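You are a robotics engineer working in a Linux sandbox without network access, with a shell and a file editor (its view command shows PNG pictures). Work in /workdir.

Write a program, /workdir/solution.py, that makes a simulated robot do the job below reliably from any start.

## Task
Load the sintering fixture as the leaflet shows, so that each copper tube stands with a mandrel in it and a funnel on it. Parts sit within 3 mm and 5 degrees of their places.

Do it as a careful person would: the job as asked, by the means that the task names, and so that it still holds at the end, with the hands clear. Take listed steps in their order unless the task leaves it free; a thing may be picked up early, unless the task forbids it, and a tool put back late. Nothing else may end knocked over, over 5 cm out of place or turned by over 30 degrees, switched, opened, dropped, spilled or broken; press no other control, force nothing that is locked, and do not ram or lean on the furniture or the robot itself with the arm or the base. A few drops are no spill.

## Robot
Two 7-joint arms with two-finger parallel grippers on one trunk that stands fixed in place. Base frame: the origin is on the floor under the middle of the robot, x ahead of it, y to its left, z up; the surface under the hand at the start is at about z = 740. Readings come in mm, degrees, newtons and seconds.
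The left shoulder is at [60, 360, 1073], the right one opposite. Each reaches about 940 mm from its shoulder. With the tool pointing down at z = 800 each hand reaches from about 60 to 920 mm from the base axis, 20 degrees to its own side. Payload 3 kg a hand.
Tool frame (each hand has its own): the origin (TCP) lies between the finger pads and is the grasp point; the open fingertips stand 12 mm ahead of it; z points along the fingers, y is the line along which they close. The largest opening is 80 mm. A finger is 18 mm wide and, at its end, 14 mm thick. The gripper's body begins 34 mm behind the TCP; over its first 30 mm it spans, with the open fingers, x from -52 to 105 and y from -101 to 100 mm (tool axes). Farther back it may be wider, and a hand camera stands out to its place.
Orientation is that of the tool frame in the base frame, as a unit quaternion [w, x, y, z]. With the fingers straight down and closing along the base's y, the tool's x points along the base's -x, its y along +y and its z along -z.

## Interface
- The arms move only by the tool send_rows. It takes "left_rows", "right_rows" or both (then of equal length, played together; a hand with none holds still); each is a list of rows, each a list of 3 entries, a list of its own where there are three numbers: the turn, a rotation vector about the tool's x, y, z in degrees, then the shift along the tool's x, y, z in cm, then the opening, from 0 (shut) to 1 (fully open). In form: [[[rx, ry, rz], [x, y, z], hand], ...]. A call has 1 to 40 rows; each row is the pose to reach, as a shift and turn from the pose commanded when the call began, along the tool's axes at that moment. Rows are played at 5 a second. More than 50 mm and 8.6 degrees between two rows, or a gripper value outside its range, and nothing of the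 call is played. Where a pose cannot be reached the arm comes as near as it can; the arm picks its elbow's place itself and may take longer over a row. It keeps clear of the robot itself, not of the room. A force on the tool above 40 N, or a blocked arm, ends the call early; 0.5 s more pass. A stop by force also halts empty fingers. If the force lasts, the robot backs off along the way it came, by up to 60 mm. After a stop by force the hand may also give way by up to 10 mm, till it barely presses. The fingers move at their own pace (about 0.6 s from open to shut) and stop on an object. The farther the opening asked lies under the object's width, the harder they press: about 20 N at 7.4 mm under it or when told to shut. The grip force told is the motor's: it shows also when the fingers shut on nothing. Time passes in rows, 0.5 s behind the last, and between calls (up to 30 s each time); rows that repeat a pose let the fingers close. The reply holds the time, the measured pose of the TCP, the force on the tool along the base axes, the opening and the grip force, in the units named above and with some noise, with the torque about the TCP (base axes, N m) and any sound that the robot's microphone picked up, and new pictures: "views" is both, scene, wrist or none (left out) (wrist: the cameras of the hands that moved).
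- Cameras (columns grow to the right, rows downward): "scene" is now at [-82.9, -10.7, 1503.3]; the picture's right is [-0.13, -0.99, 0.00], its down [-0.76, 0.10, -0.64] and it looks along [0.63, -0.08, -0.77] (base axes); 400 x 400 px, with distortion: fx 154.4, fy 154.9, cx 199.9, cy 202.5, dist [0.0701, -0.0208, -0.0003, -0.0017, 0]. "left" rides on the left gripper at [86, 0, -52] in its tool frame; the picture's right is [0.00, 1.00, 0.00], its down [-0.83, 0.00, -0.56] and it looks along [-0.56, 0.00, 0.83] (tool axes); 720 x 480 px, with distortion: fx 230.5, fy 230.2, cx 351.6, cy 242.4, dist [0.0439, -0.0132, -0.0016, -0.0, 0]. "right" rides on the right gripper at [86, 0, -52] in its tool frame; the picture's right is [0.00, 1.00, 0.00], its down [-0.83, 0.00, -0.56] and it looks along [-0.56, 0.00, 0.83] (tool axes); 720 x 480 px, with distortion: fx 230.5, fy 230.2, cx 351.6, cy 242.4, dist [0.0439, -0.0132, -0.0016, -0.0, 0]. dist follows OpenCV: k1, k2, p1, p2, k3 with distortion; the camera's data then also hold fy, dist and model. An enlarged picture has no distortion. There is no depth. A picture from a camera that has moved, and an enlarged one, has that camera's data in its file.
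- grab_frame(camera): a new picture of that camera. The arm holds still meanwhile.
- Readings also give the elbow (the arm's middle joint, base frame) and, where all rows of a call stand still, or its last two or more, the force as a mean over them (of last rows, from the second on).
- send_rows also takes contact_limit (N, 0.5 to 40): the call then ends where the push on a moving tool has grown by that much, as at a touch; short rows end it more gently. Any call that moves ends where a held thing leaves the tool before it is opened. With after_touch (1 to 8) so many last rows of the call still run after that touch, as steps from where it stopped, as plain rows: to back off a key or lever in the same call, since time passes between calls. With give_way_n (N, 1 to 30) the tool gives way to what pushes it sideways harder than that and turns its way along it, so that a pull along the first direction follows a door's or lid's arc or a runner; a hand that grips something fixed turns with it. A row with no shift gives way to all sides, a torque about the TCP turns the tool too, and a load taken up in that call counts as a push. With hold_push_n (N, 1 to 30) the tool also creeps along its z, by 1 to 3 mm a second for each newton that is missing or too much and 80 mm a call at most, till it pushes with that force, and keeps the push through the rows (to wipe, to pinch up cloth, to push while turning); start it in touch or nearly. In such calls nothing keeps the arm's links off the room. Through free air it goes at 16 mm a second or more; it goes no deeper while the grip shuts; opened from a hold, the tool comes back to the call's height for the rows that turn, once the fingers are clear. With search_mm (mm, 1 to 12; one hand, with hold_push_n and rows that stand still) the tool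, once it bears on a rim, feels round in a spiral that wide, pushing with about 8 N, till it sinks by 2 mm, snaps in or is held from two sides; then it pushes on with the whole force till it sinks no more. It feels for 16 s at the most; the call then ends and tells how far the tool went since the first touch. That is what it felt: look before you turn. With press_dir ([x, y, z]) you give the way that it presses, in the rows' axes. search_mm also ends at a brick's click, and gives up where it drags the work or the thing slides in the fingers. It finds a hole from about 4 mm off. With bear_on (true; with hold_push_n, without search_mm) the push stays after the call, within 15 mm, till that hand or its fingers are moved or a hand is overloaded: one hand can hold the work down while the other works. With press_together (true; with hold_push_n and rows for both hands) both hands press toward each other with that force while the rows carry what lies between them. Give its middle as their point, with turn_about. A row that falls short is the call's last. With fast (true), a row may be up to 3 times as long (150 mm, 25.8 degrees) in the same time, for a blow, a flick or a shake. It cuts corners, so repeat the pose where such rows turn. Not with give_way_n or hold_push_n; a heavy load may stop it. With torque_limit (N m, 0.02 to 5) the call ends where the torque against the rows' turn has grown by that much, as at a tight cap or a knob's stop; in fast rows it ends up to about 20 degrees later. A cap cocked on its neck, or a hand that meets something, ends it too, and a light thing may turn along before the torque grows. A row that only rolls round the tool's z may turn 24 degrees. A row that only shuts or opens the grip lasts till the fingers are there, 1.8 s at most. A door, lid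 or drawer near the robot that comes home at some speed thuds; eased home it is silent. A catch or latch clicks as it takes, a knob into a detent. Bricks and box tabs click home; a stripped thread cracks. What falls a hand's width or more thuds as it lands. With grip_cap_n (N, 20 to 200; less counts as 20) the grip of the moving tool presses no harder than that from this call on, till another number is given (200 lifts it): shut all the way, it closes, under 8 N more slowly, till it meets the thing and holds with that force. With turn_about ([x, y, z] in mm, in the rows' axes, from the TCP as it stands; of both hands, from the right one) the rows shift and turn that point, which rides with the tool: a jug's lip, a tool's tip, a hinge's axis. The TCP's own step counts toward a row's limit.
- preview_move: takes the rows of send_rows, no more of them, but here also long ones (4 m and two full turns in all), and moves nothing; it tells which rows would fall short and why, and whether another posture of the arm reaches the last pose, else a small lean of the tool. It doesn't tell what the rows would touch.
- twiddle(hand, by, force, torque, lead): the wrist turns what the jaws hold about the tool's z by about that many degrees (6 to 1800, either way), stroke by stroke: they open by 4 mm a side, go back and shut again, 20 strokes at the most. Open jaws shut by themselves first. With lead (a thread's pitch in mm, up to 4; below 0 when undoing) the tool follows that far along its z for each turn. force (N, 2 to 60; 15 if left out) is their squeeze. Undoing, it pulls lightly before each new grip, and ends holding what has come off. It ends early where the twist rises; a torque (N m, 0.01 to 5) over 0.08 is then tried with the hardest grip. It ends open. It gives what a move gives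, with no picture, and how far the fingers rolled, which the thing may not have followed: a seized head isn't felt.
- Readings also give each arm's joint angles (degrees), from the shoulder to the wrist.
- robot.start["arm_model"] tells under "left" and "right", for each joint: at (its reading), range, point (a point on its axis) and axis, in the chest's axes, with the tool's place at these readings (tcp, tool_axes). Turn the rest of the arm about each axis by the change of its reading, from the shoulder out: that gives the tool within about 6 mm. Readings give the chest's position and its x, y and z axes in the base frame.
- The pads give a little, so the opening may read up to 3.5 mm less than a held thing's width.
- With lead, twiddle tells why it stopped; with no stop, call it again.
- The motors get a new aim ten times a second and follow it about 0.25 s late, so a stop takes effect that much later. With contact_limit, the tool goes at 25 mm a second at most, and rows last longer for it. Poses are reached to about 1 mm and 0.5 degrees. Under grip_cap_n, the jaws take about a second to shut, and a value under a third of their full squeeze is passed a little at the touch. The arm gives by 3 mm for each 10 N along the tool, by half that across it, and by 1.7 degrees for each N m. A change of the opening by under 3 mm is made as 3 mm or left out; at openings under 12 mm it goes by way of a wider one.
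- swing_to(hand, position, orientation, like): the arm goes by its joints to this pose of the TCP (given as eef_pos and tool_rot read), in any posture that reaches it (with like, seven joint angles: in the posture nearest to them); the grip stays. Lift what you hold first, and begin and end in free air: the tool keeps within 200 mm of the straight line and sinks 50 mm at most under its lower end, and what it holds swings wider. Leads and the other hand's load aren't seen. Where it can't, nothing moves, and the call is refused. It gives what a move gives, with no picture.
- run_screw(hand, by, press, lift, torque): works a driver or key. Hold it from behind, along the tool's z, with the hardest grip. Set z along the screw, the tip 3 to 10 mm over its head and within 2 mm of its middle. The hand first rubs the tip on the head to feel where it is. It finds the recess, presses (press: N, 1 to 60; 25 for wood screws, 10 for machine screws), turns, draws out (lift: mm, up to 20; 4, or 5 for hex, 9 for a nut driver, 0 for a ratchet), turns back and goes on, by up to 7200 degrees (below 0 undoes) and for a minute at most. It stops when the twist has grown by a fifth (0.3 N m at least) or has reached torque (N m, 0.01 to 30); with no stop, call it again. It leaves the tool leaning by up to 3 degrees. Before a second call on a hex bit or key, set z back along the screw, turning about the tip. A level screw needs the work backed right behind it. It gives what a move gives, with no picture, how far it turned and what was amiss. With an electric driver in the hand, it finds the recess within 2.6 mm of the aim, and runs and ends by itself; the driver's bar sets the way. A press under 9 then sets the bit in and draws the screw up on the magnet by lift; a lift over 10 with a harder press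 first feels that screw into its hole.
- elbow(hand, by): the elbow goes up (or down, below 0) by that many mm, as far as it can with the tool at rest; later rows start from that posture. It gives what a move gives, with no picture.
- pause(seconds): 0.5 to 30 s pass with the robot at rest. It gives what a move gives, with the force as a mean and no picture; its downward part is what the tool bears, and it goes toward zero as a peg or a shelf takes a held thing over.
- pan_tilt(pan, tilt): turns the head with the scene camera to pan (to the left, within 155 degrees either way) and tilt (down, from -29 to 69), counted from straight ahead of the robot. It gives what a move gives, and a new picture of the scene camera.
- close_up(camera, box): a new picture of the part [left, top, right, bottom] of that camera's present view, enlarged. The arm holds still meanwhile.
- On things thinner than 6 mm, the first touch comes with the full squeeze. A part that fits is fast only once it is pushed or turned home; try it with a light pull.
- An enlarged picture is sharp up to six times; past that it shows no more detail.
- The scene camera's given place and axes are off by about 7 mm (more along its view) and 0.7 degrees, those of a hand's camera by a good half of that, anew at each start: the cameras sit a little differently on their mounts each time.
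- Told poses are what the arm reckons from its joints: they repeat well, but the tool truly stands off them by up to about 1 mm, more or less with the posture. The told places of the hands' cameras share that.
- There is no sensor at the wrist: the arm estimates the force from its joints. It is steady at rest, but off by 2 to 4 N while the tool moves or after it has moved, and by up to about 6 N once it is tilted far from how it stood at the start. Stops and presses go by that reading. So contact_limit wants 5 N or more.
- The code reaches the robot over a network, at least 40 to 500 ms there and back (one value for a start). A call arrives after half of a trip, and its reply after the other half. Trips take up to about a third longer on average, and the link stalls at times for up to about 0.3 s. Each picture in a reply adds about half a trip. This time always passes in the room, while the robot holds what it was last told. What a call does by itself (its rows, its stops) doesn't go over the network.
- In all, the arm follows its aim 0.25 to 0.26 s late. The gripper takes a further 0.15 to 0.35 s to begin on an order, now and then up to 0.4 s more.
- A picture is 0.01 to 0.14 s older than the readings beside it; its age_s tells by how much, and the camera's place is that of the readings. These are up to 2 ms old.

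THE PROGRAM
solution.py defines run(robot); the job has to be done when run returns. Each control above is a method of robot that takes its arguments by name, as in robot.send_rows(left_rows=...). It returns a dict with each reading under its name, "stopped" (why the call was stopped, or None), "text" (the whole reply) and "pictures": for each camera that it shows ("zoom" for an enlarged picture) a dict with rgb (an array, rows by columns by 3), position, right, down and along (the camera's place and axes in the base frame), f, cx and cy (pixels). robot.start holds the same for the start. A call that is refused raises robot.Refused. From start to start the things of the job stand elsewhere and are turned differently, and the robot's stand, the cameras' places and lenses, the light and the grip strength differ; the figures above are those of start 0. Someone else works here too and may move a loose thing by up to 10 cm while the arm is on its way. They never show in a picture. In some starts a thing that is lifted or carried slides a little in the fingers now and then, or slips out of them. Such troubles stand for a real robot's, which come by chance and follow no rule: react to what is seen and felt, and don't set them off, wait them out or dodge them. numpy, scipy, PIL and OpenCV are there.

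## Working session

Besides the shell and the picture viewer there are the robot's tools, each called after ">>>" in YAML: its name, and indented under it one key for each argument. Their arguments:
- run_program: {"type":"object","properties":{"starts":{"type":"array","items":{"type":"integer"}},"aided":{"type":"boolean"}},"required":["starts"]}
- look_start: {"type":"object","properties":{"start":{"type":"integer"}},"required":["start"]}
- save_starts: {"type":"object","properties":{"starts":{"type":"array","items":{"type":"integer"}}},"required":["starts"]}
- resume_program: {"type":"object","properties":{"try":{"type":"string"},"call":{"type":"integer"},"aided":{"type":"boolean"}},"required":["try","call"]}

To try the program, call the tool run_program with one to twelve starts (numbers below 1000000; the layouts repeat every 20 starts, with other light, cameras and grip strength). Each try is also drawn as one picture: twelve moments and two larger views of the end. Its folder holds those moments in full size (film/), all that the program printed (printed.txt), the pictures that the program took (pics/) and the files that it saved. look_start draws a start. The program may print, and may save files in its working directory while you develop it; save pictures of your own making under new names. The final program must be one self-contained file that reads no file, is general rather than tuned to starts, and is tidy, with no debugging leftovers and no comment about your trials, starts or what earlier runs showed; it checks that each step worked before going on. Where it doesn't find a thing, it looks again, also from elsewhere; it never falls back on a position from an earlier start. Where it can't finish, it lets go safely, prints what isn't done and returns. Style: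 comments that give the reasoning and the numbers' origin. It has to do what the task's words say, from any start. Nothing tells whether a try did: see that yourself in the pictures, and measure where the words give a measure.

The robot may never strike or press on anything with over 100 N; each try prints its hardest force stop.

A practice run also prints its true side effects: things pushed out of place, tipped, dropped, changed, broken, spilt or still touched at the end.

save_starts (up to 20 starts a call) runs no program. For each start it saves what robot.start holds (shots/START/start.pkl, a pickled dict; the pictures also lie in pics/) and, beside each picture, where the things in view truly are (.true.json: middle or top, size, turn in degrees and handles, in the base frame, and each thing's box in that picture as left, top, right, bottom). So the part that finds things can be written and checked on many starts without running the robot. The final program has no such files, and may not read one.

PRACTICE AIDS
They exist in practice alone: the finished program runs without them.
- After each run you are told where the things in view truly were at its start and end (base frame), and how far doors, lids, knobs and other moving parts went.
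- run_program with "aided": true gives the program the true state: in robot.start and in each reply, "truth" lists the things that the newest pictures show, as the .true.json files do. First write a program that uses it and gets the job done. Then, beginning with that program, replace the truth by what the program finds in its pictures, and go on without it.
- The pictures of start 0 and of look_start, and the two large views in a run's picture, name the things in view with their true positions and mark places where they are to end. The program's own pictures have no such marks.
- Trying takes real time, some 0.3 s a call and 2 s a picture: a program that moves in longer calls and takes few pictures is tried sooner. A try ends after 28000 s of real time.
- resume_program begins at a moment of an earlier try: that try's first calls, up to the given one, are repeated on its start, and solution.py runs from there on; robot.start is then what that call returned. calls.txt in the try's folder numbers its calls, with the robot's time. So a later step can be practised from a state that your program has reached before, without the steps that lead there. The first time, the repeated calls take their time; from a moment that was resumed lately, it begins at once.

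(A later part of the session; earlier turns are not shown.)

```bash
cd /workdir; cat src/c_survey.py src/d_arm.py
```

```text
# ------------------------------------------------------------------ finding things on the table

# Colour classes, from 0 to 1, of tones relative to the table's.

def ramp(value, low, high):
    return np.clip((value - low) / (high - low), 0, 1)


def black(tone):
    return ramp(tone[..., 0], -0.25, -0.6)


def steel(tone):
    return ramp(tone[..., 1], 0.02, 0.11) * ramp(tone[..., 1], 0.6, 0.4) * ramp(tone[..., 0], -0.8, -0.5)


def blue(tone):
    return ramp(tone[..., 1], 0.4, 0.7)


def copper(tone):
    return ramp(tone[..., 1], -0.25, -0.5)


def colourless(tone):
    return 1 - copper(tone) - blue(tone)


def table_tone(view):
    """The table fills most of the picture under the camera, so its tone is the median."""
    points = grid(np.arange(480, 760, 8.0), view.camera.p[1] * 0.5 + np.arange(-240, 240, 8.0), [TABLE])
    return np.median(sample(view.tones, view.project(points[view.sees(points)])), axis=0)


class Plan:
    """The table as seen from straight above, redrawn from wide views at a chosen height.
    What lies at that height falls on the same cells in all views; the rest smears."""

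    CELL = 2.0
    XS, YS = np.arange(230, 1050, CELL), np.arange(-620, 570, CELL)

    def __init__(self, views):
        self.views, self.shape = views, (len(self.XS), len(self.YS))

    def mean(self, z, feature):
        """A feature of the redrawn tones, averaged over the views; near ones count most."""
        points = grid(self.XS, self.YS, [z]).reshape(*self.shape, 3)
        total, weights = 0, 0.02
        for view in self.views:
            layer = view.redraw(np.dstack([view.tones - view.arm.table_tone, view.room()]).astype(np.float32), points)
            seen = cv2.erode(layer[..., 3], np.ones((5, 5)))
            weight = (seen * (400 / np.linalg.norm(points - view.camera.p, axis=-1)) ** 3)[..., None]
            total, weights = total + feature(layer[..., :3]) * weight, weights + weight
        return (total / weights).astype(np.float32)

    def peaks(self, score, count, apart):
        """The highest cells, as (row, column), at least `apart` mm from each other."""
        score, cells = score.copy(), []
        for _ in range(count):
            cells.append(np.unravel_index(score.argmax(), score.shape))
            cv2.circle(score, (int(cells[-1][1]), int(cells[-1][0])), int(apart / self.CELL), -9, -1)
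        return cells

    def place(self, cell):
        return np.array([self.XS[cell[0]], self.YS[cell[1]], TABLE])

    def rectangles(self, size, colour, count):
        """Likely poses of a box's top face: edges all round it, and the right colour inside
        it but not beside it."""
        maps = self.mean(TABLE + size[2], lambda image: np.dstack([edge_field(*slopes(image, 0.7), 0.02), colour(image)]))
        cosine, sine, tint = cv2.split(maps)
        a, b = size[0] / 2, size[1] / 2
        reach = int((np.hypot(a, b) + 14) / self.CELL)
        offsets = grid(*[np.arange(-reach, reach + 1) * self.CELL] * 2)
        best, yaws = np.full(self.shape, -9, np.float32), np.zeros(self.shape)

        def correlate(image, kernel):
            return cv2.filter2D(image, -1, kernel.reshape(2 * reach + 1, -1).astype(np.float32), borderType=cv2.BORDER_CONSTANT)

        for yaw in np.arange(0, 180, 180 / round(a / 2)):
            u, v = abs(offsets @ turn([0, 0, yaw])[:2, :2]).T
            sides = np.exp(-((v - b) / 2.5) ** 2) * (u < a)
            ends = np.exp(-((u - a) / 2.5) ** 2) * (v < b)
            edges = 0.6 * sides / sides.sum() - 0.4 * ends / ends.sum()
            inside = (u < a - 2) & (v < b - 2)
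            beside = (u < a + 12) & (v < b + 12) & ((u > a + 3) | (v > b + 3))
            score = (correlate(cosine, edges * np.cos(np.radians(2 * yaw)))
                     - correlate(sine, edges * np.sin(np.radians(2 * yaw)))
                     + 0.5 * correlate(tint, inside / inside.sum() - beside / beside.sum()))
            yaws[score > best] = yaw
            best = np.maximum(best, score)
        return [upright(self.place(cell), yaws[cell]) for cell in self.peaks(best, count, max(b, a / 4))]

    def blobs(self, heights, colour, count):
        """Places over which the colour shows at all of these heights."""
        score = np.mean([self.mean(TABLE + z, lambda image: colour(image)[..., None]) for z in heights], axis=0)
        score = cv2.GaussianBlur(score, (0, 0), 2.5)
        return [self.place(cell) for cell in self.peaks(score, count, 30) if score[cell] > 0.55]


def best_views(views, pose, count=4):
    """The views that show a place largest."""
    around = pose.out(grid([-30, 30], [-20, 20], [20]))
    return sorted(views, key=lambda v: (-v.sees(around).sum(), -v.scale(pose.p)))[:count]


def find_leaflet(views, base):
    """The leaflet's print agrees between the views only when they are redrawn on its own
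    plane, so leaning planes behind the base are tried in turn."""
    us, vs = np.arange(-480, 480, 5.0), np.arange(15, 285, 5.0)
    sheet = LEAFLET.points(grid(us, vs)).reshape(len(us), len(vs), 3)
    prints = []
    for view in views:
        fine, coarse = (cv2.GaussianBlur(view.tones[..., 0].astype(np.float32), (0, 0), blur) for blur in (1.5, 6))
        prints.append(np.tanh((fine - coarse) / 0.15) * view.room())
    guesses = []
    for yaw, behind in grid(np.arange(-122, -57, 4.0), np.arange(40, 330, 8.0)):
        plane = upright(base.p + [behind, 0, 0], yaw)
        layers = np.array([view.redraw(image, plane.out(sheet)) for view, image in zip(views, prints)])
        agreement = np.convolve((layers.sum(0) ** 2 - (layers ** 2).sum(0)).sum(1), np.ones(80), "same")
        guesses.append((agreement.max(), upright(plane.out([us[agreement.argmax()], 0, 0]), yaw)))
    return fit_resting(views, LEAFLET, max(guesses, key=lambda g: g[0])[1], 150, 12, 3)

# ------------------------------------------------------------------ the arms

class Stance(Pose):
    """A tool pose with the fingers closing level. At yaw 0 and pitch 0 they point down
    and the camera is on the robot's side; pitch leans the gripper over to the camera's
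    side. Yaw isn't wrapped, so that moves turn the wrist the way its range allows."""

    def __init__(self, p, yaw, pitch=0.0):
        super().__init__(p, turn([0, 0, yaw]) @ turn([0, 180 - pitch, 0]))
        self.heading, self.pitch = float(yaw), float(pitch)

    def at(self, p):
        return Stance(p, self.heading, self.pitch)

    def moved(self, shift):
        return self.at(self.p + shift)

    def level(self, z):
        return self.at([*self.p[:2], z])

    def towards(self, other, share):
        return Stance(self.p + share * (other.p - self.p), self.heading + share * (other.heading - self.heading),
                      self.pitch + share * (other.pitch - self.pitch))


class Arm:
    """One arm with its gripper and camera. Its world is that of its camera's told places,
    which agree with each other best; the TCP's readings lie a mm or two off them."""

    def __init__(self, robot, name):
        self.robot, self.name = robot, name
        self.side = 1 if name == "left" else -1
        self.shoulder = np.array([60.0, 360.0 * self.side, 1073.0])
        self.mount, self.bias, self.table_tone = MOUNT, np.zeros(3), np.zeros(3)
        self.part = None  # what it holds
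        self.failed = []  # stances in which a pick or a placing came to nothing
        self.lens = robot.start["pictures"][name]
        self.aim = told_camera(self.lens) @ MOUNT.inverse()  # the commanded pose
        self.offset = self.aim.p - robot.start[name + "_eef_pos"]
        self.note(robot.start)
        self.opening = min(self.gap, 80.0)
        yaw = self.unwrapped(bearing(self.aim.R[:, 1]) - 90, self.aim.p)
        self.stance = Stance(self.aim.p, yaw, np.degrees(np.arctan2(-self.aim.R[2, 0], -self.aim.R[2, 2])))

    def note(self, reply):
        w, *xyz = reply[self.name + "_tool_rot"]
        self.tool = Pose(reply[self.name + "_eef_pos"] + self.offset, Rotation.from_quat([*xyz, w]).as_matrix())
        self.force = np.array(reply[self.name + "_wrist_force"])
        self.gap = float(reply[self.name + "_finger_gap"])

    def unwrapped(self, yaw, p):
        """The last joint's range (-209 to 119) is lopsided by 45 degrees about the
        direction in which the arm reaches."""
        middle = bearing(p - self.shoulder) - 45 * self.side
        return middle + wrap(yaw - middle)

    def strain(self, stance):
        """Under 0 where the pose is comfortably in reach, over 1 where it isn't reached.
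        By the arm model the wrist's centre lies 207 mm up the tool's axis and 88 mm beside
        it, and the stretched arm holds it 719 mm from the shoulder."""
        v = stance.into(self.shoulder) + [0, 0, 207]
        span = np.hypot(v[2], np.hypot(v[0], v[1]) - 88)
        roll = stance.heading - bearing(stance.p - self.shoulder) + 45 * self.side
        bend = np.degrees(np.arcsin(np.clip(unit(stance.p - self.shoulder)[:2] @ -stance.R[:2, 2], -1, 1)))
        return max((span - 660) / 45, (260 - span) / 60, (abs(roll) - 125) / 27, (bend - 30) / 20)

    def play(self, poses, **options):
        rows = [[turn_of(self.aim.R.T @ pose.R).tolist(), (self.aim.into(pose.p) / 10).tolist(), self.opening / 80]
                for pose in poses]
        reply = self.robot.send_rows(**{self.name + "_rows": rows}, **options)
        self.note(reply)
        if reply["stopped"] and "contact" not in str(options): log("STOP", self.name, self.tool.p, reply["stopped"][:150])  #DEV
        self.said = reply["text"]  #DEV
        return reply["stopped"]

    def go(self, *stances, pace=45.0, touch=None):
        """Moves through the stances on straight lines, `pace` mm a row, and tells whether
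        it arrived. With `touch` it goes gently and stops at that force.

        Each call lands with a fresh error of about 0.4 mm and 0.2 degrees, so rows are
        reckoned from the commanded pose; chasing the reading would add two such errors."""
        path, last = [], self.stance.at(self.aim.p)
        askew = turn_of(last.R.T @ self.aim.R)
        for stance in stances:
            angle = np.hypot(stance.heading - last.heading, stance.pitch - last.pitch) + length(askew)
            count = int(np.ceil(max(length(stance.p - last.p) / pace, angle / 8.0, 1e-6)))
            for share in np.arange(1, count + 1) / count:
                step = last.towards(stance, share)
                path.append((step, step @ Pose(R=turn((1 - share) * askew))))
            last, askew = stance, np.zeros(3)
        path.append(path[-1])  # a row at rest, so that a picture taken next is sharp and true
        for first in range(0, len(path), 40):
            part = path[first:first + 40]
            if self.play([pose for _, pose in part], **({"contact_limit": touch} if touch else {})):
                # The command is now the measured pose; after a touch it stays on the line.
                way = [(self.stance, self.aim)] + part
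                self.stance, near = min(way, key=lambda w: length(w[1].p - self.tool.p) + length(turn_of(w[1].R.T @ self.tool.R)))
                along, shift = unit(part[-1][1].p - self.aim.p), self.tool.p - near.p
                self.aim = Pose(near.p + (along * (shift @ along) if touch else shift), self.tool.R)
                self.stance = self.stance.at(self.aim.p)
                return False
            self.stance, self.aim = part[-1]
        # The reckoned command is drawn to the readings: slowly within their scatter, at
        # once beyond it.
        error, twist = self.tool.p - self.aim.p, turn_of(self.aim.R.T @ self.tool.R)
        self.aim = Pose(self.aim.p + error * (0.2 + 0.8 * ramp(length(error), 1, 3)),
                        self.aim.R @ turn(twist * (0.15 + 0.85 * ramp(length(twist), 0.4, 1.2))))
        if length(error) > 2: log("DRIFT", self.name, error, twist)  #DEV
        return True

    def grip(self, opening):
        self.opening = float(np.clip(opening, 0, 80))
        self.play([self.aim] * 2)
        return self.gap

    def holds(self):
        """The pads give, so the gap may read up to 3.5 mm under the part's width."""
        return self.part is not None and -3.6 < self.gap - self.part.kind.width < 2

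    def look(self, points=None, most=4.0):
        """A picture: the whole frame, or enlarged (`most` times at most) round the points."""
        if points is None:
            picture = self.robot.grab_frame(camera=self.name)["pictures"][self.name]
        else:
            frame = np.array(self.lens["rgb"].shape[1::-1], float)
            uv = np.clip(pixels(self.lens, (self.tool @ self.mount).into(points)), 0, frame)
            size = frame * min(1, max(1 / most, *(1.15 * np.ptp(uv, axis=0) / frame)))
            corner = np.clip((uv.min(0) + uv.max(0) - size) / 2, 0, frame - size)
            box = [int(v) for v in (*corner, *(corner + size))]
            picture = self.robot.close_up(camera=self.name, box=box)["pictures"]["zoom"]
        view = View(picture, self)
        self.shift_world(0.3 * (view.tool.p - self.tool.p))
        return view

    def shift_world(self, by):
        self.offset, self.aim, self.tool = self.offset + by, self.aim.moved(by), self.tool.moved(by)
```

```bash
cd /workdir; cat src/e_plan.py
```

```text
# ------------------------------------------------------------------ the kit and the room round it

class Kind:
    """One kind of part. It is gripped `hold` above its underside, where it is `width` wide.
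    Its seats lie at `xs` along the base; going down, its underside meets the fixture at
    the height `entry` and comes to rest at `rest`. Some kinds wait in a stand, in holes
    44 mm apart whose floor is `floor` above the table."""

    def __init__(self, name, shape, colour, width, hold, xs, entry, rest, stand=None, floor=0):
        self.name, self.shape, self.colour, self.width, self.hold = name, shape, colour, width, hold
        self.xs, self.entry, self.rest, self.stand = xs, entry, rest, stand
        self.holes = [Pose((44 * (k - (len(xs) - 1) / 2), 0, floor)) for k in range(len(xs))]
        self.opening = width + 14  # 7 mm of play for each finger
        self.rise = max(shape.height + 20, 75)  # the lift that takes it over its like

    def evidence(self, views, found, among):
        """How surely a fit shows a part of this kind: its support, less if the colour is wrong."""
        core = found.pose.out(self.shape.skin * [0.5, 0.5, 0.8] + 0.1 * self.shape.height * UP)
        tint = np.concatenate([view.shows(self.colour, core, among) for view in views])
        return found.support * min(1, 0.3 + tint.sum() / max(len(tint), 1))

    def stands_at(self, views, pose, among):
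        return self.evidence(views, fit_seated(views, self.shape, pose, among), among)

    def guesses(self, plan, fallen):
        """Poses that a loose part of this kind might have; on its side only if it has fallen."""
        shape = self.shape
        if shape is BAR:
            return plan.rectangles(BAR.size, black, 4)
        if shape is FUNNEL:
            sides = itertools.product(plan.blobs((8, 16, 24), blue, 6) if fallen else [], range(0, 360, 45))
            return [upright(p) for p in plan.blobs((12, 24, 36, 48), blue, 6)] + [shape.lying(*side) for side in sides]
        # From above a rod's thickest stretch is a narrow rectangle. It may lie on a block.
        stretch = np.ptp(shape.outside[shape.outside[:, 1] == shape.radius, 0])
        return [shape.lying(pose.p + z * UP, pose.yaw + flip) for z in ((0, 29) if fallen else ())
                for pose in plan.rectangles((stretch, 2 * shape.radius, z + shape.radius), self.colour, 4)
                for flip in (0, 180)]


# In the leaflet's order. Each part is held as high as the pads allow, so that the fingers
# stay above its neighbours; the bar so low that the fingertips just miss the table.
KIT = POSTS, BARS, TUBES, MANDRELS, FUNNELS = (
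    Kind("post", POST, colourless, 18, 57, POST_X, 28, 10, SHORT_STAND, 12),
    Kind("guide bar", BAR, black, 36, 13.5, (0.0,), 91, 73),
    Kind("tube", TUBE, copper, 12, 97, TUBE_X, 85, 8, LONG_STAND, 6),
    Kind("mandrel", MANDREL, colourless, 7, 120, TUBE_X, 118, 16.5, LONG_STAND, 6),
    Kind("funnel", FUNNEL, blue, 34, 46, TUBE_X, 151.5, 85))

# The hand above its fingers, as boxes in the tool frame, measured with the other hand's
# camera: the body in three steps, the box on one side, the camera on the other, the
# camera's stalk, and the wrist.
BODY = np.array([((-23, -94, -44), (23, 94, -34)), ((-23, -102, -60), (23, 102, -44)),
                 ((-33, -105, -150), (33, 105, -60)), ((-53, -20, -90), (-22, 20, -44)),
                 ((70, -20, -86), (108, 20, -44)), ((30, -12, -105), (80, 12, -56)),
                 ((-65, -65, -270), (65, 65, -110))], float)


class Thing:
    """Something in the room; its pose is None while it isn't known."""

    def __init__(self, shape, pose=None):
        self.shape, self.pose = shape, pose

    @property
    def skin(self):
        return self.pose.out(self.shape.skin)


class Part(Thing):
    def __init__(self, kind, pose, hole=None, seat=None):
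        super().__init__(kind.shape, pose)
        self.kind = kind
        self.hole = hole  # its pose in its stand, while it waits there
        self.seat = seat  # its place along the base, once it sits there
        self.grip = None  # its pose in the tool's frame, while it is held


def distance(boxes, points):
    """The least distance of the points from the boxes."""
    if not len(points):
        return np.inf
    outside = np.maximum(np.maximum(boxes[:, :1] - points, points - boxes[:, 1:]), 0)
    return float(np.sqrt((outside ** 2).sum(-1).min()))


def near(cloud, p, radius):
    return cloud[np.hypot(*(cloud[:, :2] - p[:2]).T) < radius]


def clearance(stance, gap, cloud):
    """How far the hand is from the cloud and the table. The fingertips may come to 1 mm
    from the table, whose height is known well."""
    fingers = finger_boxes(gap)
    down = -stance.R[2]
    tips, body = (stance.p[2] - TABLE - (boxes * down).max(1).sum(1).max() for boxes in (fingers, BODY))
    return min(distance(np.vstack([fingers, BODY]), stance.into(cloud)), body, np.inf if tips > 1 else 0)


def effort(arm, stance, gap, cloud, rise):
    """The cost of working in a stance, and `rise` above it; infinite if it is out of
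    reach or too tight. What has failed once is next tried from another side."""
    strain = max(arm.strain(stance), arm.strain(stance.moved(rise * UP)))
    if strain > 0.9:
        return np.inf
    room = clearance(stance, gap, cloud)
    if room < 3:
        return np.inf
    askance = abs(stance.heading - bearing(stance.p - arm.shoulder))
    failures = sum(length(s.p - stance.p) < 25 and abs(s.heading - stance.heading) < 25 for s in arm.failed)
    return 3 * max(strain + 0.3, 0) ** 2 + 3 * max(1 - room / 16, 0) ** 2 + abs(stance.pitch) / 24 + askance / 300 + failures


def squared(grip):
    """A part's pose in the tool once the pads have centred it and squared it up."""
    axis = unit(grip.R[:, 2] * [1, 0, 1])
    return Pose(grip.p * [1, 0, 1], np.column_stack([np.cross([0, 1, 0], axis), [0, 1, 0], axis]))


class Way:
    """A way to pick a part up, and what it costs."""

    def __init__(self, cost=np.inf, arm=None, part=None, stance=None, opening=0.0):
        self.cost, self.arm, self.part, self.stance, self.opening = cost, arm, part, stance, opening

    def __lt__(self, other):
        return self.cost < other.cost


def headings(shape, pose):
    """The headings at which the fingers close across a part."""
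    pointing = course(shape, pose)
    return np.arange(0, 360, 15) if pointing is None else pointing + np.array([0, 180])


def grips(arm, part, pitch):
    """Ways to grip the part at this pitch. Beside a tall neighbour the bar may be taken
    off its middle, or with wide fingers from aside: closing slides it over."""
    shifts = grid([0, -18, 18, -32, 32], [0, -10, 10, -18, 18]) if part.kind is BARS else [(0, 0)]
    # Leaning dips a corner of the 18 mm wide fingertip.
    lowest = TABLE + 1.2 + 12 * np.cos(np.radians(pitch)) + 9 * abs(np.sin(np.radians(pitch)))
    for (along, aside), heading in itertools.product(shifts, headings(part.shape, part.pose)):
        point = part.pose.out([along, aside, part.kind.hold])
        point[2] = max(point[2], lowest)
        yield Way((along / 22) ** 2 + abs(aside) / 12, arm, part, Stance(point, arm.unwrapped(heading, point), pitch),
                  part.kind.opening + 1.65 * abs(aside))


def placing_stance(part, grip, goal, heading):
    """The stance near that heading which brings the part, held so, to the goal."""
    held, wanted = (bearing(-axis[[2, 0]]) for axis in (grip.R[:, 2], goal.R[:, 2] @ Stance(goal.p, heading).R))
    stance = Stance(goal.p, heading, wrap(held - wanted))
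    if part.kind is BARS:
        stance = Stance(goal.p, heading + wrap(goal.yaw - (stance @ grip).yaw, 180), stance.pitch)
    return stance.moved(-stance.R @ grip.p)


def best_placing(arm, part, grip, goal, cloud, heading):
    """The cheapest way to set the part down, coming from that heading: (cost, stance).
    Leaning far from the camera's side would put the fingers before the camera's view of it."""
    stances = [placing_stance(part, grip, goal, arm.unwrapped(h, goal.p)) for h in headings(part.shape, goal)]
    cloud = near(cloud, goal.p, 300)
    return min(((effort(arm, s, part.kind.opening, cloud, part.kind.rise) + abs(s.heading - heading) / 400
                 if -40 < s.pitch < 70 else np.inf, s) for s in stances), key=lambda option: option[0])


def best_way(arms, part, goal, cloud):
    """The cheapest way to bring a part to a goal in one grip. A part that lies is stood up
    by leaning the hand one way to take it and the other way to set it down."""
    best, around = Way(), near(cloud, part.pose.p, 330)
    for pitch, arm in itertools.product((0, 12, -12, 24, -24, 36, -36, 48, -48), arms):
        if abs(pitch) / 24 > best.cost:
            continue
        ways = list(grips(arm, part, pitch))
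        for way in ways:
            way.cost += effort(arm, way.stance, way.opening, around, part.kind.rise)
        for way in sorted(ways)[:1 if course(part.shape, part.pose) is None else 3]:
            if way < best:
                grip = squared(way.stance.inverse() @ part.pose)
                way.cost += best_placing(arm, part, grip, goal, cloud, way.stance.heading)[0]
                best = min(best, way)
    return best
```

```bash
cd /workdir; cat src/f_job.py
```

```text
# ------------------------------------------------------------------ the job

class GiveUp(Exception):
    """The job can't go on."""


class Slipped(Exception):
    """The part has left the fingers."""


class Bench:
    """What is known of the table, and how to learn it from views."""

    def __init__(self):
        self.base, self.leaflet = Thing(BASE), Thing(LEAFLET)
        self.stands = {kind: Thing(kind.stand) for kind in (TUBES, MANDRELS, POSTS)}
        self.parts = []      # those that rest at known places
        self.lost_at = None  # where something has just gone missing
        self.doubted = []    # places where a closer look found nothing

    def things(self, *without):
        return [t for t in (self.base, self.leaflet, *self.stands.values(), *self.parts) if t.pose and t not in without]

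    def others(self, *without):
        return Group([(t.shape, t.pose) for t in self.things(*without)])

    def cloud(self, *without):
        """Surface points of everything known. Cartons line the table's far edge, 280 mm
        behind the base or more; they count as a wall."""
        clamps = [self.base.pose.out(CLAMP.skin + [x, 0, 0]) for x in (-128, 128)]
        wall = grid([self.base.pose.p[0] + 280], spaced(-600, 600, 15), TABLE + spaced(0, 120, 15))
        return np.vstack([t.skin for t in self.things(*without)] + clamps + [wall])

    def loose(self, kind):
        return [p for p in self.parts if p.kind is kind and p.seat is None]

    def waiting(self, kind):
        return [p for p in self.loose(kind) if p.hole]

    def seated(self):
        return [p for p in self.parts if p.seat is not None]

    def empty_seats(self, kind):
        return [x for x in kind.xs if not any(p.kind is kind and p.seat == x for p in self.parts)]

    def missing(self, kind):
        return len(self.empty_seats(kind)) - len(self.loose(kind))

    def seat_pose(self, kind, x, base=None):
        return (base or self.base.pose) @ Pose((x, 0, kind.rest))

    def fixture(self):
        return Group([(BASE, Pose())] + [(p.shape, Pose((p.seat, 0, p.kind.rest))) for p in self.seated()])

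    def filled_stand(self, kind):
        return Group([(kind.stand, Pose())] + [(p.shape, p.hole) for p in self.waiting(kind)])

    def place_stand(self, kind, pose):
        self.stands[kind].pose = pose
        for part in self.waiting(kind):
            if pose:
                part.pose = pose @ part.hole
            else:
                self.forget(part)

    def forget(self, part):
        self.parts.remove(part)
        self.lost_at = middle(part.shape, part.pose)

    def free_spot(self, part):
        """An empty place on the table before the base, handy for both arms."""
        cloud = self.cloud(part)[::3, :2]
        spots = [upright([*xy, TABLE], self.base.pose.yaw) for xy in grid(np.arange(370, 640, 20), np.arange(-420, 380, 20))]
        outline = grid([-1, -0.5, 0, 0.5, 1], [0], [0]) * (100 if part.kind is BARS else part.shape.height / 3)

        def merit(spot):
            space = np.linalg.norm(spot.out(outline)[:, None, :2] - cloud, axis=-1).min()
            return min(space, 115) - 0.08 * length(spot.p - [470, 0.4 * part.pose.p[1], TABLE])

        return max(spots, key=merit)

    # The limits below lie between the supports of true fits, 0.4 to 0.9 by how near the
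    # view is, and the 0.1 to 0.25 that an outline gets from clutter by chance.

    def find_stand(self, kind, plan):
        """Finds a kind's stand and which of its holes are filled. Two stands look alike, so
        it has to hold what is expected, but for one part that may have fallen."""
        stand, best = self.stands[kind], 0.45
        among = self.others(stand, *self.waiting(kind))
        expected = self.missing(kind) + len(self.waiting(kind))
        for guess in plan.rectangles(kind.stand.size, steel, 6) + [stand.pose] * bool(stand.pose):
            views = best_views(plan.views, guess)
            found = fit_resting(views, kind.stand, guess, 8, 8, 5, among)
            around = Group(among.members + [(kind.stand, found.pose)])
            signs = np.array([kind.stands_at(views, found.pose @ hole, around) for hole in kind.holes])
            log("  stand?", kind.name, found.pose.p, found.support, signs * 100)  #DEV
            if found.support > 0.3 and (signs > 0.3).sum() >= expected - 1 and found.support + signs.mean() > best:
                best, stand.pose = found.support + signs.mean(), found.pose
                self.parts = [p for p in self.parts if p not in self.waiting(kind)]
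                self.parts += [Part(kind, found.pose @ hole, hole) for hole, sign in zip(kind.holes, signs) if sign > 0.3]
        log("stand", kind.name, best, stand.pose and stand.pose.p, len(self.waiting(kind)))  #DEV

    def find_loose(self, kind, plan, fallen):
        """Finds parts that are in no stand: in a seat, if one has fallen, or on the table."""
        for x in self.empty_seats(kind) if fallen else []:
            seat = self.seat_pose(kind, x)
            if self.missing(kind) > 0 and kind.stands_at(best_views(plan.views, seat), seat, self.others()) > 0.45:
                self.parts.append(Part(kind, seat, seat=x))

        def vacant(pose):
            point = middle(kind.shape, pose)
            return not self.others().hides(point + 3 * UP, point[None])[0]

        options, among = [], self.others()
        for guess in filter(vacant, kind.guesses(plan, fallen) if self.missing(kind) > 0 else []):
            views = best_views(plan.views, guess)
            found = fit_resting(views, kind.shape, guess, 10, 8, 5 if kind is not FUNNELS else 25, among)
            doubts = sum(length(place - middle(kind.shape, found.pose)) < 25 for place in self.doubted)
            options.append((kind.evidence(views, found, among) - 0.15 * doubts, found.pose))
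            log("  loose?", kind.name, middle(kind.shape, found.pose), found.pose.tilt, course(kind.shape, found.pose), found.support, options[-1][0], tag=(views[0], found))  #DEV
        for evidence, pose in sorted(options, key=lambda option: -option[0]):
            if self.missing(kind) > 0 and evidence > (0.45 if kind.colour is colourless else 0.25) and vacant(pose):
                self.parts.append(Part(kind, pose))
                log("found", kind.name, middle(kind.shape, pose), pose.tilt, evidence)  #DEV

    def find(self, views, fallen):
        """Looks in wide views for whatever isn't known."""
        plan = Plan(views)
        if not self.leaflet.pose:
            found = find_leaflet(views, self.base.pose)
            log("leaflet", found.pose.p, found.pose.yaw, found.support)  #DEV
            self.leaflet.pose = found.pose if found.support > 0.4 else None
        for kind in (TUBES, MANDRELS, POSTS, BARS, FUNNELS):
            if kind.stand and self.missing(kind) > 0:
                self.find_stand(kind, plan)
            if self.missing(kind) > 0:
                self.find_loose(kind, plan, fallen)

    def complete(self):
        return bool(self.leaflet.pose) and all(self.missing(kind) <= 0 for kind in KIT)

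    def unchanged(self, view):
        """Forgets the loose things that a wide view shows to be gone; tells if there are none."""

        def gone(shape, pose, *members):
            found = fit([view], shape, pose, (0,) * 6, (2, 2, 0.5, 0, 0, 1), among=self.others(*members))
            if found.seen > 0.6 and view.scale(pose.p) > 0.6: log("  still?", pose.p, found.seen, view.scale(pose.p), found.support)  #DEV
            return found.seen > 0.6 and view.scale(pose.p) > 0.6 and found.support < 0.25

        for kind, stand in self.stands.items():
            if self.waiting(kind) and gone(self.filled_stand(kind), stand.pose, stand, *self.waiting(kind)):
                self.place_stand(kind, None)
        for part in self.loose(BARS) + self.loose(FUNNELS):
            if gone(part.shape, part.pose, part):
                self.forget(part)
        return self.lost_at is None


class Job(Bench):
    TOUCH = 7.0   # over the 2 to 4 N by which a moving arm misjudges its force
    HIGH = 930.0  # here the fingertips pass 35 mm over the mandrels, the tallest parts

    def __init__(self, robot):
        super().__init__()
        self.arms = [Arm(robot, "left"), Arm(robot, "right")]
        self.busy = None  # the arm that is over the table; the other is parked

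    # ---- moving

    def park(self, arm):
        place = Stance([340, 500 * arm.side, 1090], 0)
        if length(arm.stance.p - place.p) > 5:
            arm.go(arm.stance.level(max(arm.stance.p[2], 1040)), place)

    def use(self, arm):
        self.busy = arm
        for other in self.arms:
            if other is not arm:
                self.park(other)

    def room(self, arm, stances, cloud):
        """The least clearance of the hand and its load along a path."""
        least = np.inf
        for start, end in zip(stances, stances[1:]):
            angle = abs(end.heading - start.heading) + abs(end.pitch - start.pitch)
            for share in spaced(0, 1, 1 / (1 + length(end.p - start.p) / 20 + angle / 10)):
                stance = start.towards(end, share)
                close = near(cloud, stance.p, 260)
                least = min(least, clearance(stance, max(arm.gap, arm.opening), close))
                if arm.part:
                    skin, load = arm.part.shape.skin, stance @ arm.part.grip
                    for sag in (0, 15):  # a load can slide down in the fingers unnoticed
                        least = min(least, distance(np.array([[skin.min(0), skin.max(0)]]), load.into(close + sag * UP)))
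        return least

    def travel(self, arm, goal):
        """Up, across and down; no higher than leaves 20 mm all round."""
        start, cloud, paths = arm.stance, self.cloud(), []
        lowest = max(start.p[2], goal.p[2])
        for z, detour in grid(np.arange(lowest, max(lowest + 1, 1110), 12), [0, 130]):
            path = [start.level(z), start.towards(goal, 0.5).level(z).moved([-detour, 0, 0]), goal.level(z)]
            if not detour or z > lowest + 70:
                paths.append((self.room(arm, path, cloud[cloud[:, 2] > z - 220]), path))
                if paths[-1][0] > 20:
                    break
        path = max(paths, key=lambda option: option[0])[1]
        if not self.move(arm, *path, goal, pace=35 if arm.part else 45):
            raise GiveUp("something unseen is in the hand's way")

    def move(self, arm, *stances, **how):
        arrived = arm.go(*stances, **how)
        if arm.part and not arm.holds():
            raise Slipped
        return arrived

    def look_over(self, point, height, swing, box=None):
        """A view down on a place, or from as near it as a hand can come."""
        cloud, options = near(self.cloud(), point, 600), []
        for arm, back, up in itertools.product(self.arms, (0, 60, 120, 200, 300), (0, 60)):
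            reach = unit((point - arm.shoulder) * [1, 1, 0])
            stance = Stance([*(point - back * reach)[:2], height + up], bearing(reach) + swing)
            options.append((effort(arm, stance, 80, cloud, 0) + (back + up) / 100 + (arm is not self.busy), arm, stance))
        cost, arm, stance = min(options, key=lambda option: option[0])
        if cost < np.inf:
            self.use(arm)
            self.travel(arm, stance)
        return self.busy.look(box, most=3)

    # ---- finding things

    def find_base(self):
        """Finds the base in a wide view of each hand, and calibrates both cameras on it."""
        for x, y, z in ((470, 230, 1090), (400, 190, 1110), (500, 280, 1060)):
            for arm in self.arms:
                arm.go(arm.stance.level(max(z, arm.stance.p[2])), Stance([x, y * arm.side - 25, z], 0))
            views = [arm.look() for arm in self.arms]
            for view in views:
                view.arm.table_tone = table_tone(view)
            guesses = [pose for view in views for pose in Plan([view]).rectangles(BASE.size, black, 5)]
            fits = [[fit_resting([view], BASE, pose, 15, 15, 4) for view in views] for pose in guesses]
            found = max(max(fits, key=lambda pair: sum(f.support for f in pair)), key=lambda f: f.support)
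            log("base", found.pose.p, found.support, sorted(round(sum(f.support for f in p), 2) for p in fits)[::-1][:5])  #DEV
            if found.support < 0.5:
                continue
            poses = [self.calibrate(arm, found.pose, views) for arm in self.arms]
            if all(poses):
                # Each arm is off by a mm or so in its own way; both are brought to one base.
                centre = np.mean([pose.p for pose in poses], axis=0)
                self.base.pose = upright([*centre[:2], TABLE], 90 + np.mean([wrap(pose.yaw - 90, 180) for pose in poses]))
                for arm, pose in zip(self.arms, poses):
                    arm.bias = self.base.pose.p - pose.p
                    arm.shift_world(arm.bias)
                    log("cal", arm.name, (MOUNT.inverse() @ arm.mount).p, arm.bias, self.base.pose.p, self.base.pose.yaw)  #DEV
                return views
        raise GiveUp("the fixture's base wasn't found")

    def calibrate(self, arm, base, wide):
        """Views the base under six turns of the tool, from above all parts and well short
        of the leaflet. Some wide views are added to `wide` on the way."""
        corners = base.out(grid([-130, 130], [-45, 45], [0, 30]))
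        self.use(arm)
        reach = (base.p - arm.shoulder) * [1, 1, 0]
        point = base.p - unit(reach) * max(100, length(reach) - 640)
        views = []
        for yaw, pitch, z in ((15, 0, 1070), (0, 20, 960), (55, 0, 960), (0, -22, 960), (-75, 0, 960), (-20, 0, 1030)):
            arm.go(Stance([*point[:2], z], bearing(reach) + yaw * arm.side, pitch))
            views.append(arm.look(corners))
            if yaw not in (0, 15):
                wide.append(arm.look())
        arm.go(Stance([480, 330 * arm.side - 25, 1090], 0))
        wide.append(arm.look())
        return calibrate(arm, views, base)

    def survey(self, fallen=True):
        """Searches for what is missing: close round the place where it was lost, then more
        widely, then over the whole table from above the leaflet's height."""
        rounds = [(grid([470, 700], [-380, -20, 340], [TABLE]), 1060), (grid([420, 620], [-450, -200, 120, 350], [TABLE]), 1060)]
        if self.lost_at is not None:
            rounds = [(self.lost_at + 60 * circle(3), self.HIGH), (self.lost_at + 190 * circle(4), self.HIGH + 60)] + rounds
        self.lost_at = None
        for places, height in rounds:
            if not self.complete():
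                places = sorted(places, key=lambda place: place[1])
                self.find([self.look_over(place, height, 25 * (k % 3 - 1)) for k, place in enumerate(places)], fallen)

    # ---- picking

    def sight(self, arm, part):
        """Measures a part from just above it; forgets its place if it isn't there."""
        kind = part.kind
        if part.hole:
            members = self.stands[kind], *self.waiting(kind)
            view = arm.look(np.vstack([thing.skin for thing in members]))
            found = fit_resting([view], self.filled_stand(kind), members[0].pose, 12, 12, 5, self.others(*members))
            log("  stand", found.pose.p - members[0].pose.p, found.support, tag=(view, found))  #DEV
            self.place_stand(kind, found.pose if found.support > 0.4 else None)
            if part in self.parts: log("  sight", kind.stands_at([view], part.pose, self.others(part)))  #DEV
            if part in self.parts and kind.stands_at([view], part.pose, self.others(part)) < 0.3:
                self.forget(part)
        else:
            view, among, poses = arm.look(part.skin, most=2.5), self.others(part), [part.pose]
            if part.pose.tilt > 20:  # which end is which shows only from near
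                poses.append(part.pose.nudged(np.array([0, 0, 0, 0, 0, 180]), upright(middle(part.shape, part.pose))))
            found = max((fit_resting([view], part.shape, pose, 15, 15, 6, among) for pose in poses), key=lambda f: f.merit)
            log("  sight", found.pose.p - part.pose.p, found.pose.tilt, found.support, kind.evidence([view], found, among), tag=(view, found))  #DEV
            if kind.evidence([view], found, among) > 0.42:
                part.pose = found.pose
            else:
                self.doubted.append(middle(part.shape, part.pose))
                self.forget(part)
        return part in self.parts

    def steady(self, arm, part):
        """Measures the part between the open fingers. In its hole it may lean a little."""
        view, among = arm.look(part.skin), self.others(part)
        if part.hole:
            found = fit([view], part.shape, part.pose, (5, 5, 0, 0, 0, 0), (3, 3, 0.3, 1, 1, 0), among=among)
        else:
            found = fit_resting([view], part.shape, part.pose, 4, 4, 2, among)
        log("  steady", found.pose.p - part.pose.p, found.pose.tilt, found.support, tag=(view, found))  #DEV
        if found.support > 0.35:
            part.pose = found.pose
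        return found.support > 0.35

    def pick(self, way):
        """Takes hold of the part and draws it up; tells whether it has it."""
        arm, part, planned = way.arm, way.part, way.part.pose

        def stance():
            """The planned stance, carried along with what the looks have found since."""
            pointing = course(part.shape, planned)
            swing = 0 if pointing is None else wrap(course(part.shape, part.pose) - pointing)
            held_at = [pose.out(part.kind.hold * UP) for pose in (planned, part.pose)]
            shift = held_at[1] + turn([0, 0, swing]) @ (way.stance.p - held_at[0]) - way.stance.p
            return Stance(way.stance.p + shift * [1, 1, way.stance.p[2] > TABLE + 20], way.stance.heading + swing, way.stance.pitch)

        log("pick", part.kind.name, arm.name, way.cost, way.stance.p, way.stance.heading, way.stance.pitch, way.opening)  #DEV
        self.use(arm)
        arm.opening = way.opening
        above = part.skin[:, 2].max() + 45
        self.travel(arm, way.stance.level(max(above, self.HIGH)))
        if not self.unchanged(arm.look()):
            return False
        arm.go(way.stance.level(above))
        if not self.sight(arm, part) or length(stance().p - way.stance.p) > 6:
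            return False
        arm.go(stance().level(above - 25))
        if any(arm.go(stance(), pace=4, touch=self.TOUCH) for _ in range(2)) and self.steady(arm, part):
            if length(stance().p - arm.tool.p) > 1.5:
                arm.go(stance(), pace=2.5, touch=self.TOUCH)
            arm.grip(0)
            arm.part, part.grip = part, squared(arm.tool.inverse() @ part.pose)
            log("  grip", arm.gap, part.grip.p, arm.force)  #DEV
            if arm.holds():
                self.parts.remove(part)
                self.move(arm, arm.stance.moved(45 * UP), pace=12)  # slowly out of the 24 mm deep hole
                return True
        arm.failed.append(way.stance)
        self.release(arm, way.opening, above)
        return False

    def release(self, arm, opening, height):
        arm.part = None
        arm.grip(opening)
        arm.go(arm.stance.level(max(height, arm.stance.p[2])), pace=20)

    # ---- placing

    def sight_seat(self, views, kind, x, load):
        """The seat as this arm sees it from here, or None. A mandrel or a funnel has to
        meet the top of its tube, which has a mm of play."""
        found = fit(views, self.fixture(), self.base.pose, (0,) * 6, (1, 1, 0.3, 0, 0, 0.15), among=load)
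        log("  seat", found.pose.p - self.base.pose.p, found.support, tag=(views[-1], found))  #DEV
        if found.support < 0.3:
            return None
        seat = self.seat_pose(kind, x, found.pose)
        if kind in (MANDRELS, FUNNELS):
            tube = self.seat_pose(TUBES, x, found.pose)
            among = self.others(*(p for p in self.seated() if p.kind is TUBES and p.seat == x))
            found = fit(views, TUBE, tube, (0,) * 6, (0.2, 0.2, 0.2, 0.5, 0.5, 0), among=Group(among.members + load.members))
            lean = found.pose.out(TUBE.height * UP) - tube.out(TUBE.height * UP)
            log("  tube top", lean, found.support, tag=(views[-1], found))  #DEV
            if found.support > 0.4:
                seat = seat.moved(0.7 * lean * [1, 1, 0])
        return seat

    def lower(self, arm, stance, drop):
        """Lowers the load till it touches, and tells how far short of the stance that was.
        The arm stops a quarter of a second late, so it creeps. A stop where there is
        nothing to touch may be its own error: then it goes on once more."""
        self.move(arm, stance.moved((drop + 30) * UP), stance.moved((drop + 7) * UP))
        short = np.inf
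        for _ in range(3):
            self.move(arm, stance.moved(-7 * UP), pace=2.5, touch=self.TOUCH)
            before, short = short, arm.tool.p[2] - stance.p[2]
            log("  down", short, arm.tool.p - stance.p, arm.force)  #DEV
            if short < 2.5 or abs(short - drop) < 4 or before - short < 1.5:
                break
        return short

    def put(self, arm, goal, x, swing):
        """Brings the load to rest in its seat at `x`, or else on the table; tells whether
        it is there. `swing` is how far it may have turned in the fingers."""
        part, kind = arm.part, arm.part.kind
        drop = 0 if x is None else kind.entry - kind.rest
        cost, stance = best_placing(arm, part, part.grip, goal, self.cloud(), arm.stance.heading)
        log(" put", x, cost, stance.heading, stance.pitch)  #DEV
        if cost == np.inf:
            return False
        # Two looks, both higher than a load can slide. The bar hides the fixture from the
        # camera, so that is looked at from beside it.
        hover, views = stance.moved([-65 if kind is BARS and drop else 0, 0, drop]), []
        for height in (55, 30):
            self.travel(arm, hover.moved(height * UP))
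            load = (arm.tool @ part.grip).out(part.shape.skin)
            views.append(arm.look(np.vstack([load, load - 25 * UP, goal.out(grid([-55, 55], [-35, 35], [drop]))])))
        grip, found = fit_held(views, part.shape, part.grip, swing)
        if found.support > 0.4:
            part.grip = grip
            if x is not None:
                goal = self.sight_seat(views, kind, x, Group([(part.shape, view.tool @ grip) for view in views]))
            if goal:
                stance = placing_stance(part, grip, goal, stance.heading)
                # Under 8 mm short it is well into its hole, and slides the rest by itself.
                if -5 < self.lower(arm, stance, drop) < 8:
                    return True
                self.move(arm, stance.at(arm.stance.p).level(stance.p[2] + drop + 30), pace=8)
        arm.failed.append(stance)
        return False

    def check(self, part):
        """Looks whether a part sits in its seat, if in doubt from more sides. One that is
        stuck too high counts as loose again; one that isn't there as lost."""
        views, among = [], self.others(part)
        for swing in (None, -35, 35):
            views.append(self.busy.look(part.skin, most=3) if swing is None
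                         else self.look_over(part.pose.p - [50, 0, 0], self.HIGH, swing, part.skin))
            found = fit(views, part.shape, part.pose, (2, 2, 12, 0, 0, 0), (1, 1, 6, 0.8, 0.8, 0.5), among=among)
            there = part.kind.evidence(views, found, among) > 0.4
            log("  check", found.pose.p - part.pose.p, found.pose.tilt, found.support, part.kind.evidence(views, found, among), tag=(views[-1], found))  #DEV
            if there and length(middle(part.shape, found.pose) - middle(part.shape, part.pose)) < 3 and found.pose.tilt < 5:
                return
        part.seat = None
        if there:
            part.pose = found.pose
        else:
            self.forget(part)

    # ---- the steps

    def carry(self, way, goal, x=None):
        """One go at bringing a part to its seat at `x`, or to a place on the table. If it
        won't go in, it is put back where it came from, to be gripped afresh."""
        arm, part, kind = way.arm, way.part, way.part.kind
        try:
            if not self.pick(way):
                return
            if any(self.put(arm, goal, x, swing) for swing in (8, 20, 35)):
                part = Part(kind, goal, seat=x)
            else:
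                back = placing_stance(part, part.grip, part.pose, way.stance.heading)
                self.travel(arm, back.moved(55 * UP))
                self.lower(arm, back, 25)
        except Slipped:
            place = (arm.tool @ part.grip).p
            log("SLIPPED", arm.tool.p, arm.tool.p - way.stance.p, arm.gap, [l for l in arm.said.split("\n") if "sound" in l or "heard" in l or "thud" in l])  #DEV
            if x is None or length((place - goal.p)[:2]) > 5:
                self.release(arm, kind.opening, self.HIGH)
                self.lost_at = place
                return
            part = Part(kind, goal, seat=x)
        self.parts.append(part)
        self.release(arm, kind.opening, part.skin[:, 2].max() + 40)
        if part.seat is not None:
            self.check(part)

    def shift(self, part, limit=np.inf):
        """Moves a part that is hard to get at to a free spot, if that costs less than the
        limit. One that lies is turned sideways, where the hand can lean over it."""
        spot = self.free_spot(part)
        goals = [spot] if part.pose.tilt < 20 else [part.shape.lying(spot.p, pointing) for pointing in (90, -90)]
        way, goal = min(((best_way(self.arms, part, g, self.cloud(part)), g) for g in goals), key=lambda option: option[0])
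        log("shift", part.kind.name, way.cost, limit, goal.p)  #DEV
        if way.cost < limit:
            self.carry(way, goal)
        return way.cost < limit

    def clear_the_way(self, kind):
        """The bar or a funnel may stand so near the base that the hand couldn't get at it
        once the fixture has grown. Such a part is moved first."""
        grown = [self.seat_pose(k, x).out(k.shape.skin) for k in KIT[:KIT.index(kind)] for x in k.xs]
        for _ in range(len(kind.xs) + 3):
            if self.lost_at is not None:
                self.survey()
            close = [part for part in self.loose(kind) if length(part.pose.p - self.base.pose.p) < 230]
            later = [best_way(self.arms, p, self.seat_pose(kind, 0), np.vstack([self.cloud(p), *grown])).cost for p in close]
            if not any(cost > 3 and self.shift(part, cost - 1) for part, cost in zip(close, later)):
                return

    def install(self, kind):
        """Fills the seats of one kind, the most awkward seat first, each with the handiest
        part, or with the part that is stuck in it."""
        for _ in range(len(kind.xs) + 8):
            if not self.empty_seats(kind):
                return
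            if self.lost_at is not None or not self.loose(kind):
                self.survey()
            if self.empty_seats(kind) and not self.loose(kind):
                raise GiveUp(f"a {kind.name} can't be found")
            ways = []
            for x in self.empty_seats(kind):
                seat = self.seat_pose(kind, x)
                stuck = [p for p in self.loose(kind) if length((p.pose.p - seat.p)[:2]) < 8]
                way = min(best_way(self.arms, p, seat, self.cloud(p)) for p in stuck or self.loose(kind))
                ways += [(way, seat, x)] * bool(way.part)
            if ways:
                self.carry(*max(ways, key=lambda option: option[0]))
            elif self.empty_seats(kind) and not any(self.shift(p) for p in self.loose(kind) if not p.hole):
                raise GiveUp(f"the hand can't get at a {kind.name}")
        if self.empty_seats(kind):
            raise GiveUp(f"a {kind.name} won't go into its place")

    def inspect(self):
        """A last look, from before the fixture, at whether every part is still in it."""
        box = np.vstack([part.skin for part in self.seated()])
        views = [self.look_over(self.base.pose.p + [-110, y, 0], self.HIGH, 0, box) for y in (-50, 50)]
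        for part in self.seated():
            log("  last", part.kind.name, part.kind.stands_at(views, part.pose, self.others(part)))  #DEV
            if part.kind.stands_at(views, part.pose, self.others(part)) < 0.25:
                raise GiveUp(f"a {part.kind.name} no longer looks seated")

    def work(self):
        self.find(self.find_base(), fallen=False)
        self.survey(fallen=False)
        if not all(thing.pose for thing in (self.leaflet, *self.stands.values())):
            raise GiveUp("the leaflet or a stand wasn't found, so the hands can't go down safely")
        for kind in (BARS, FUNNELS):
            self.clear_the_way(kind)
        for kind in KIT:
            self.install(kind)
        self.inspect()

    def withdraw(self):
        """Sets down what a hand still holds, on whatever is under it, and parks both."""
        for arm in self.arms:
            if arm.part:
                arm.go(arm.stance.level(TABLE + 15), pace=4, touch=self.TOUCH)
                self.release(arm, arm.part.kind.opening, self.HIGH)
            self.park(arm)


def run(robot):
    job = Job(robot)
    try:
        job.work()
        print("The fixture is loaded.")
    except (GiveUp, robot.Refused) as reason:
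        undone = [f"{len(job.empty_seats(kind))} x {kind.name}" for kind in KIT if job.empty_seats(kind)]
        print(f"Not finished: {reason}. Not put in: {', '.join(undone) or 'nothing'}.")
    job.withdraw()
```

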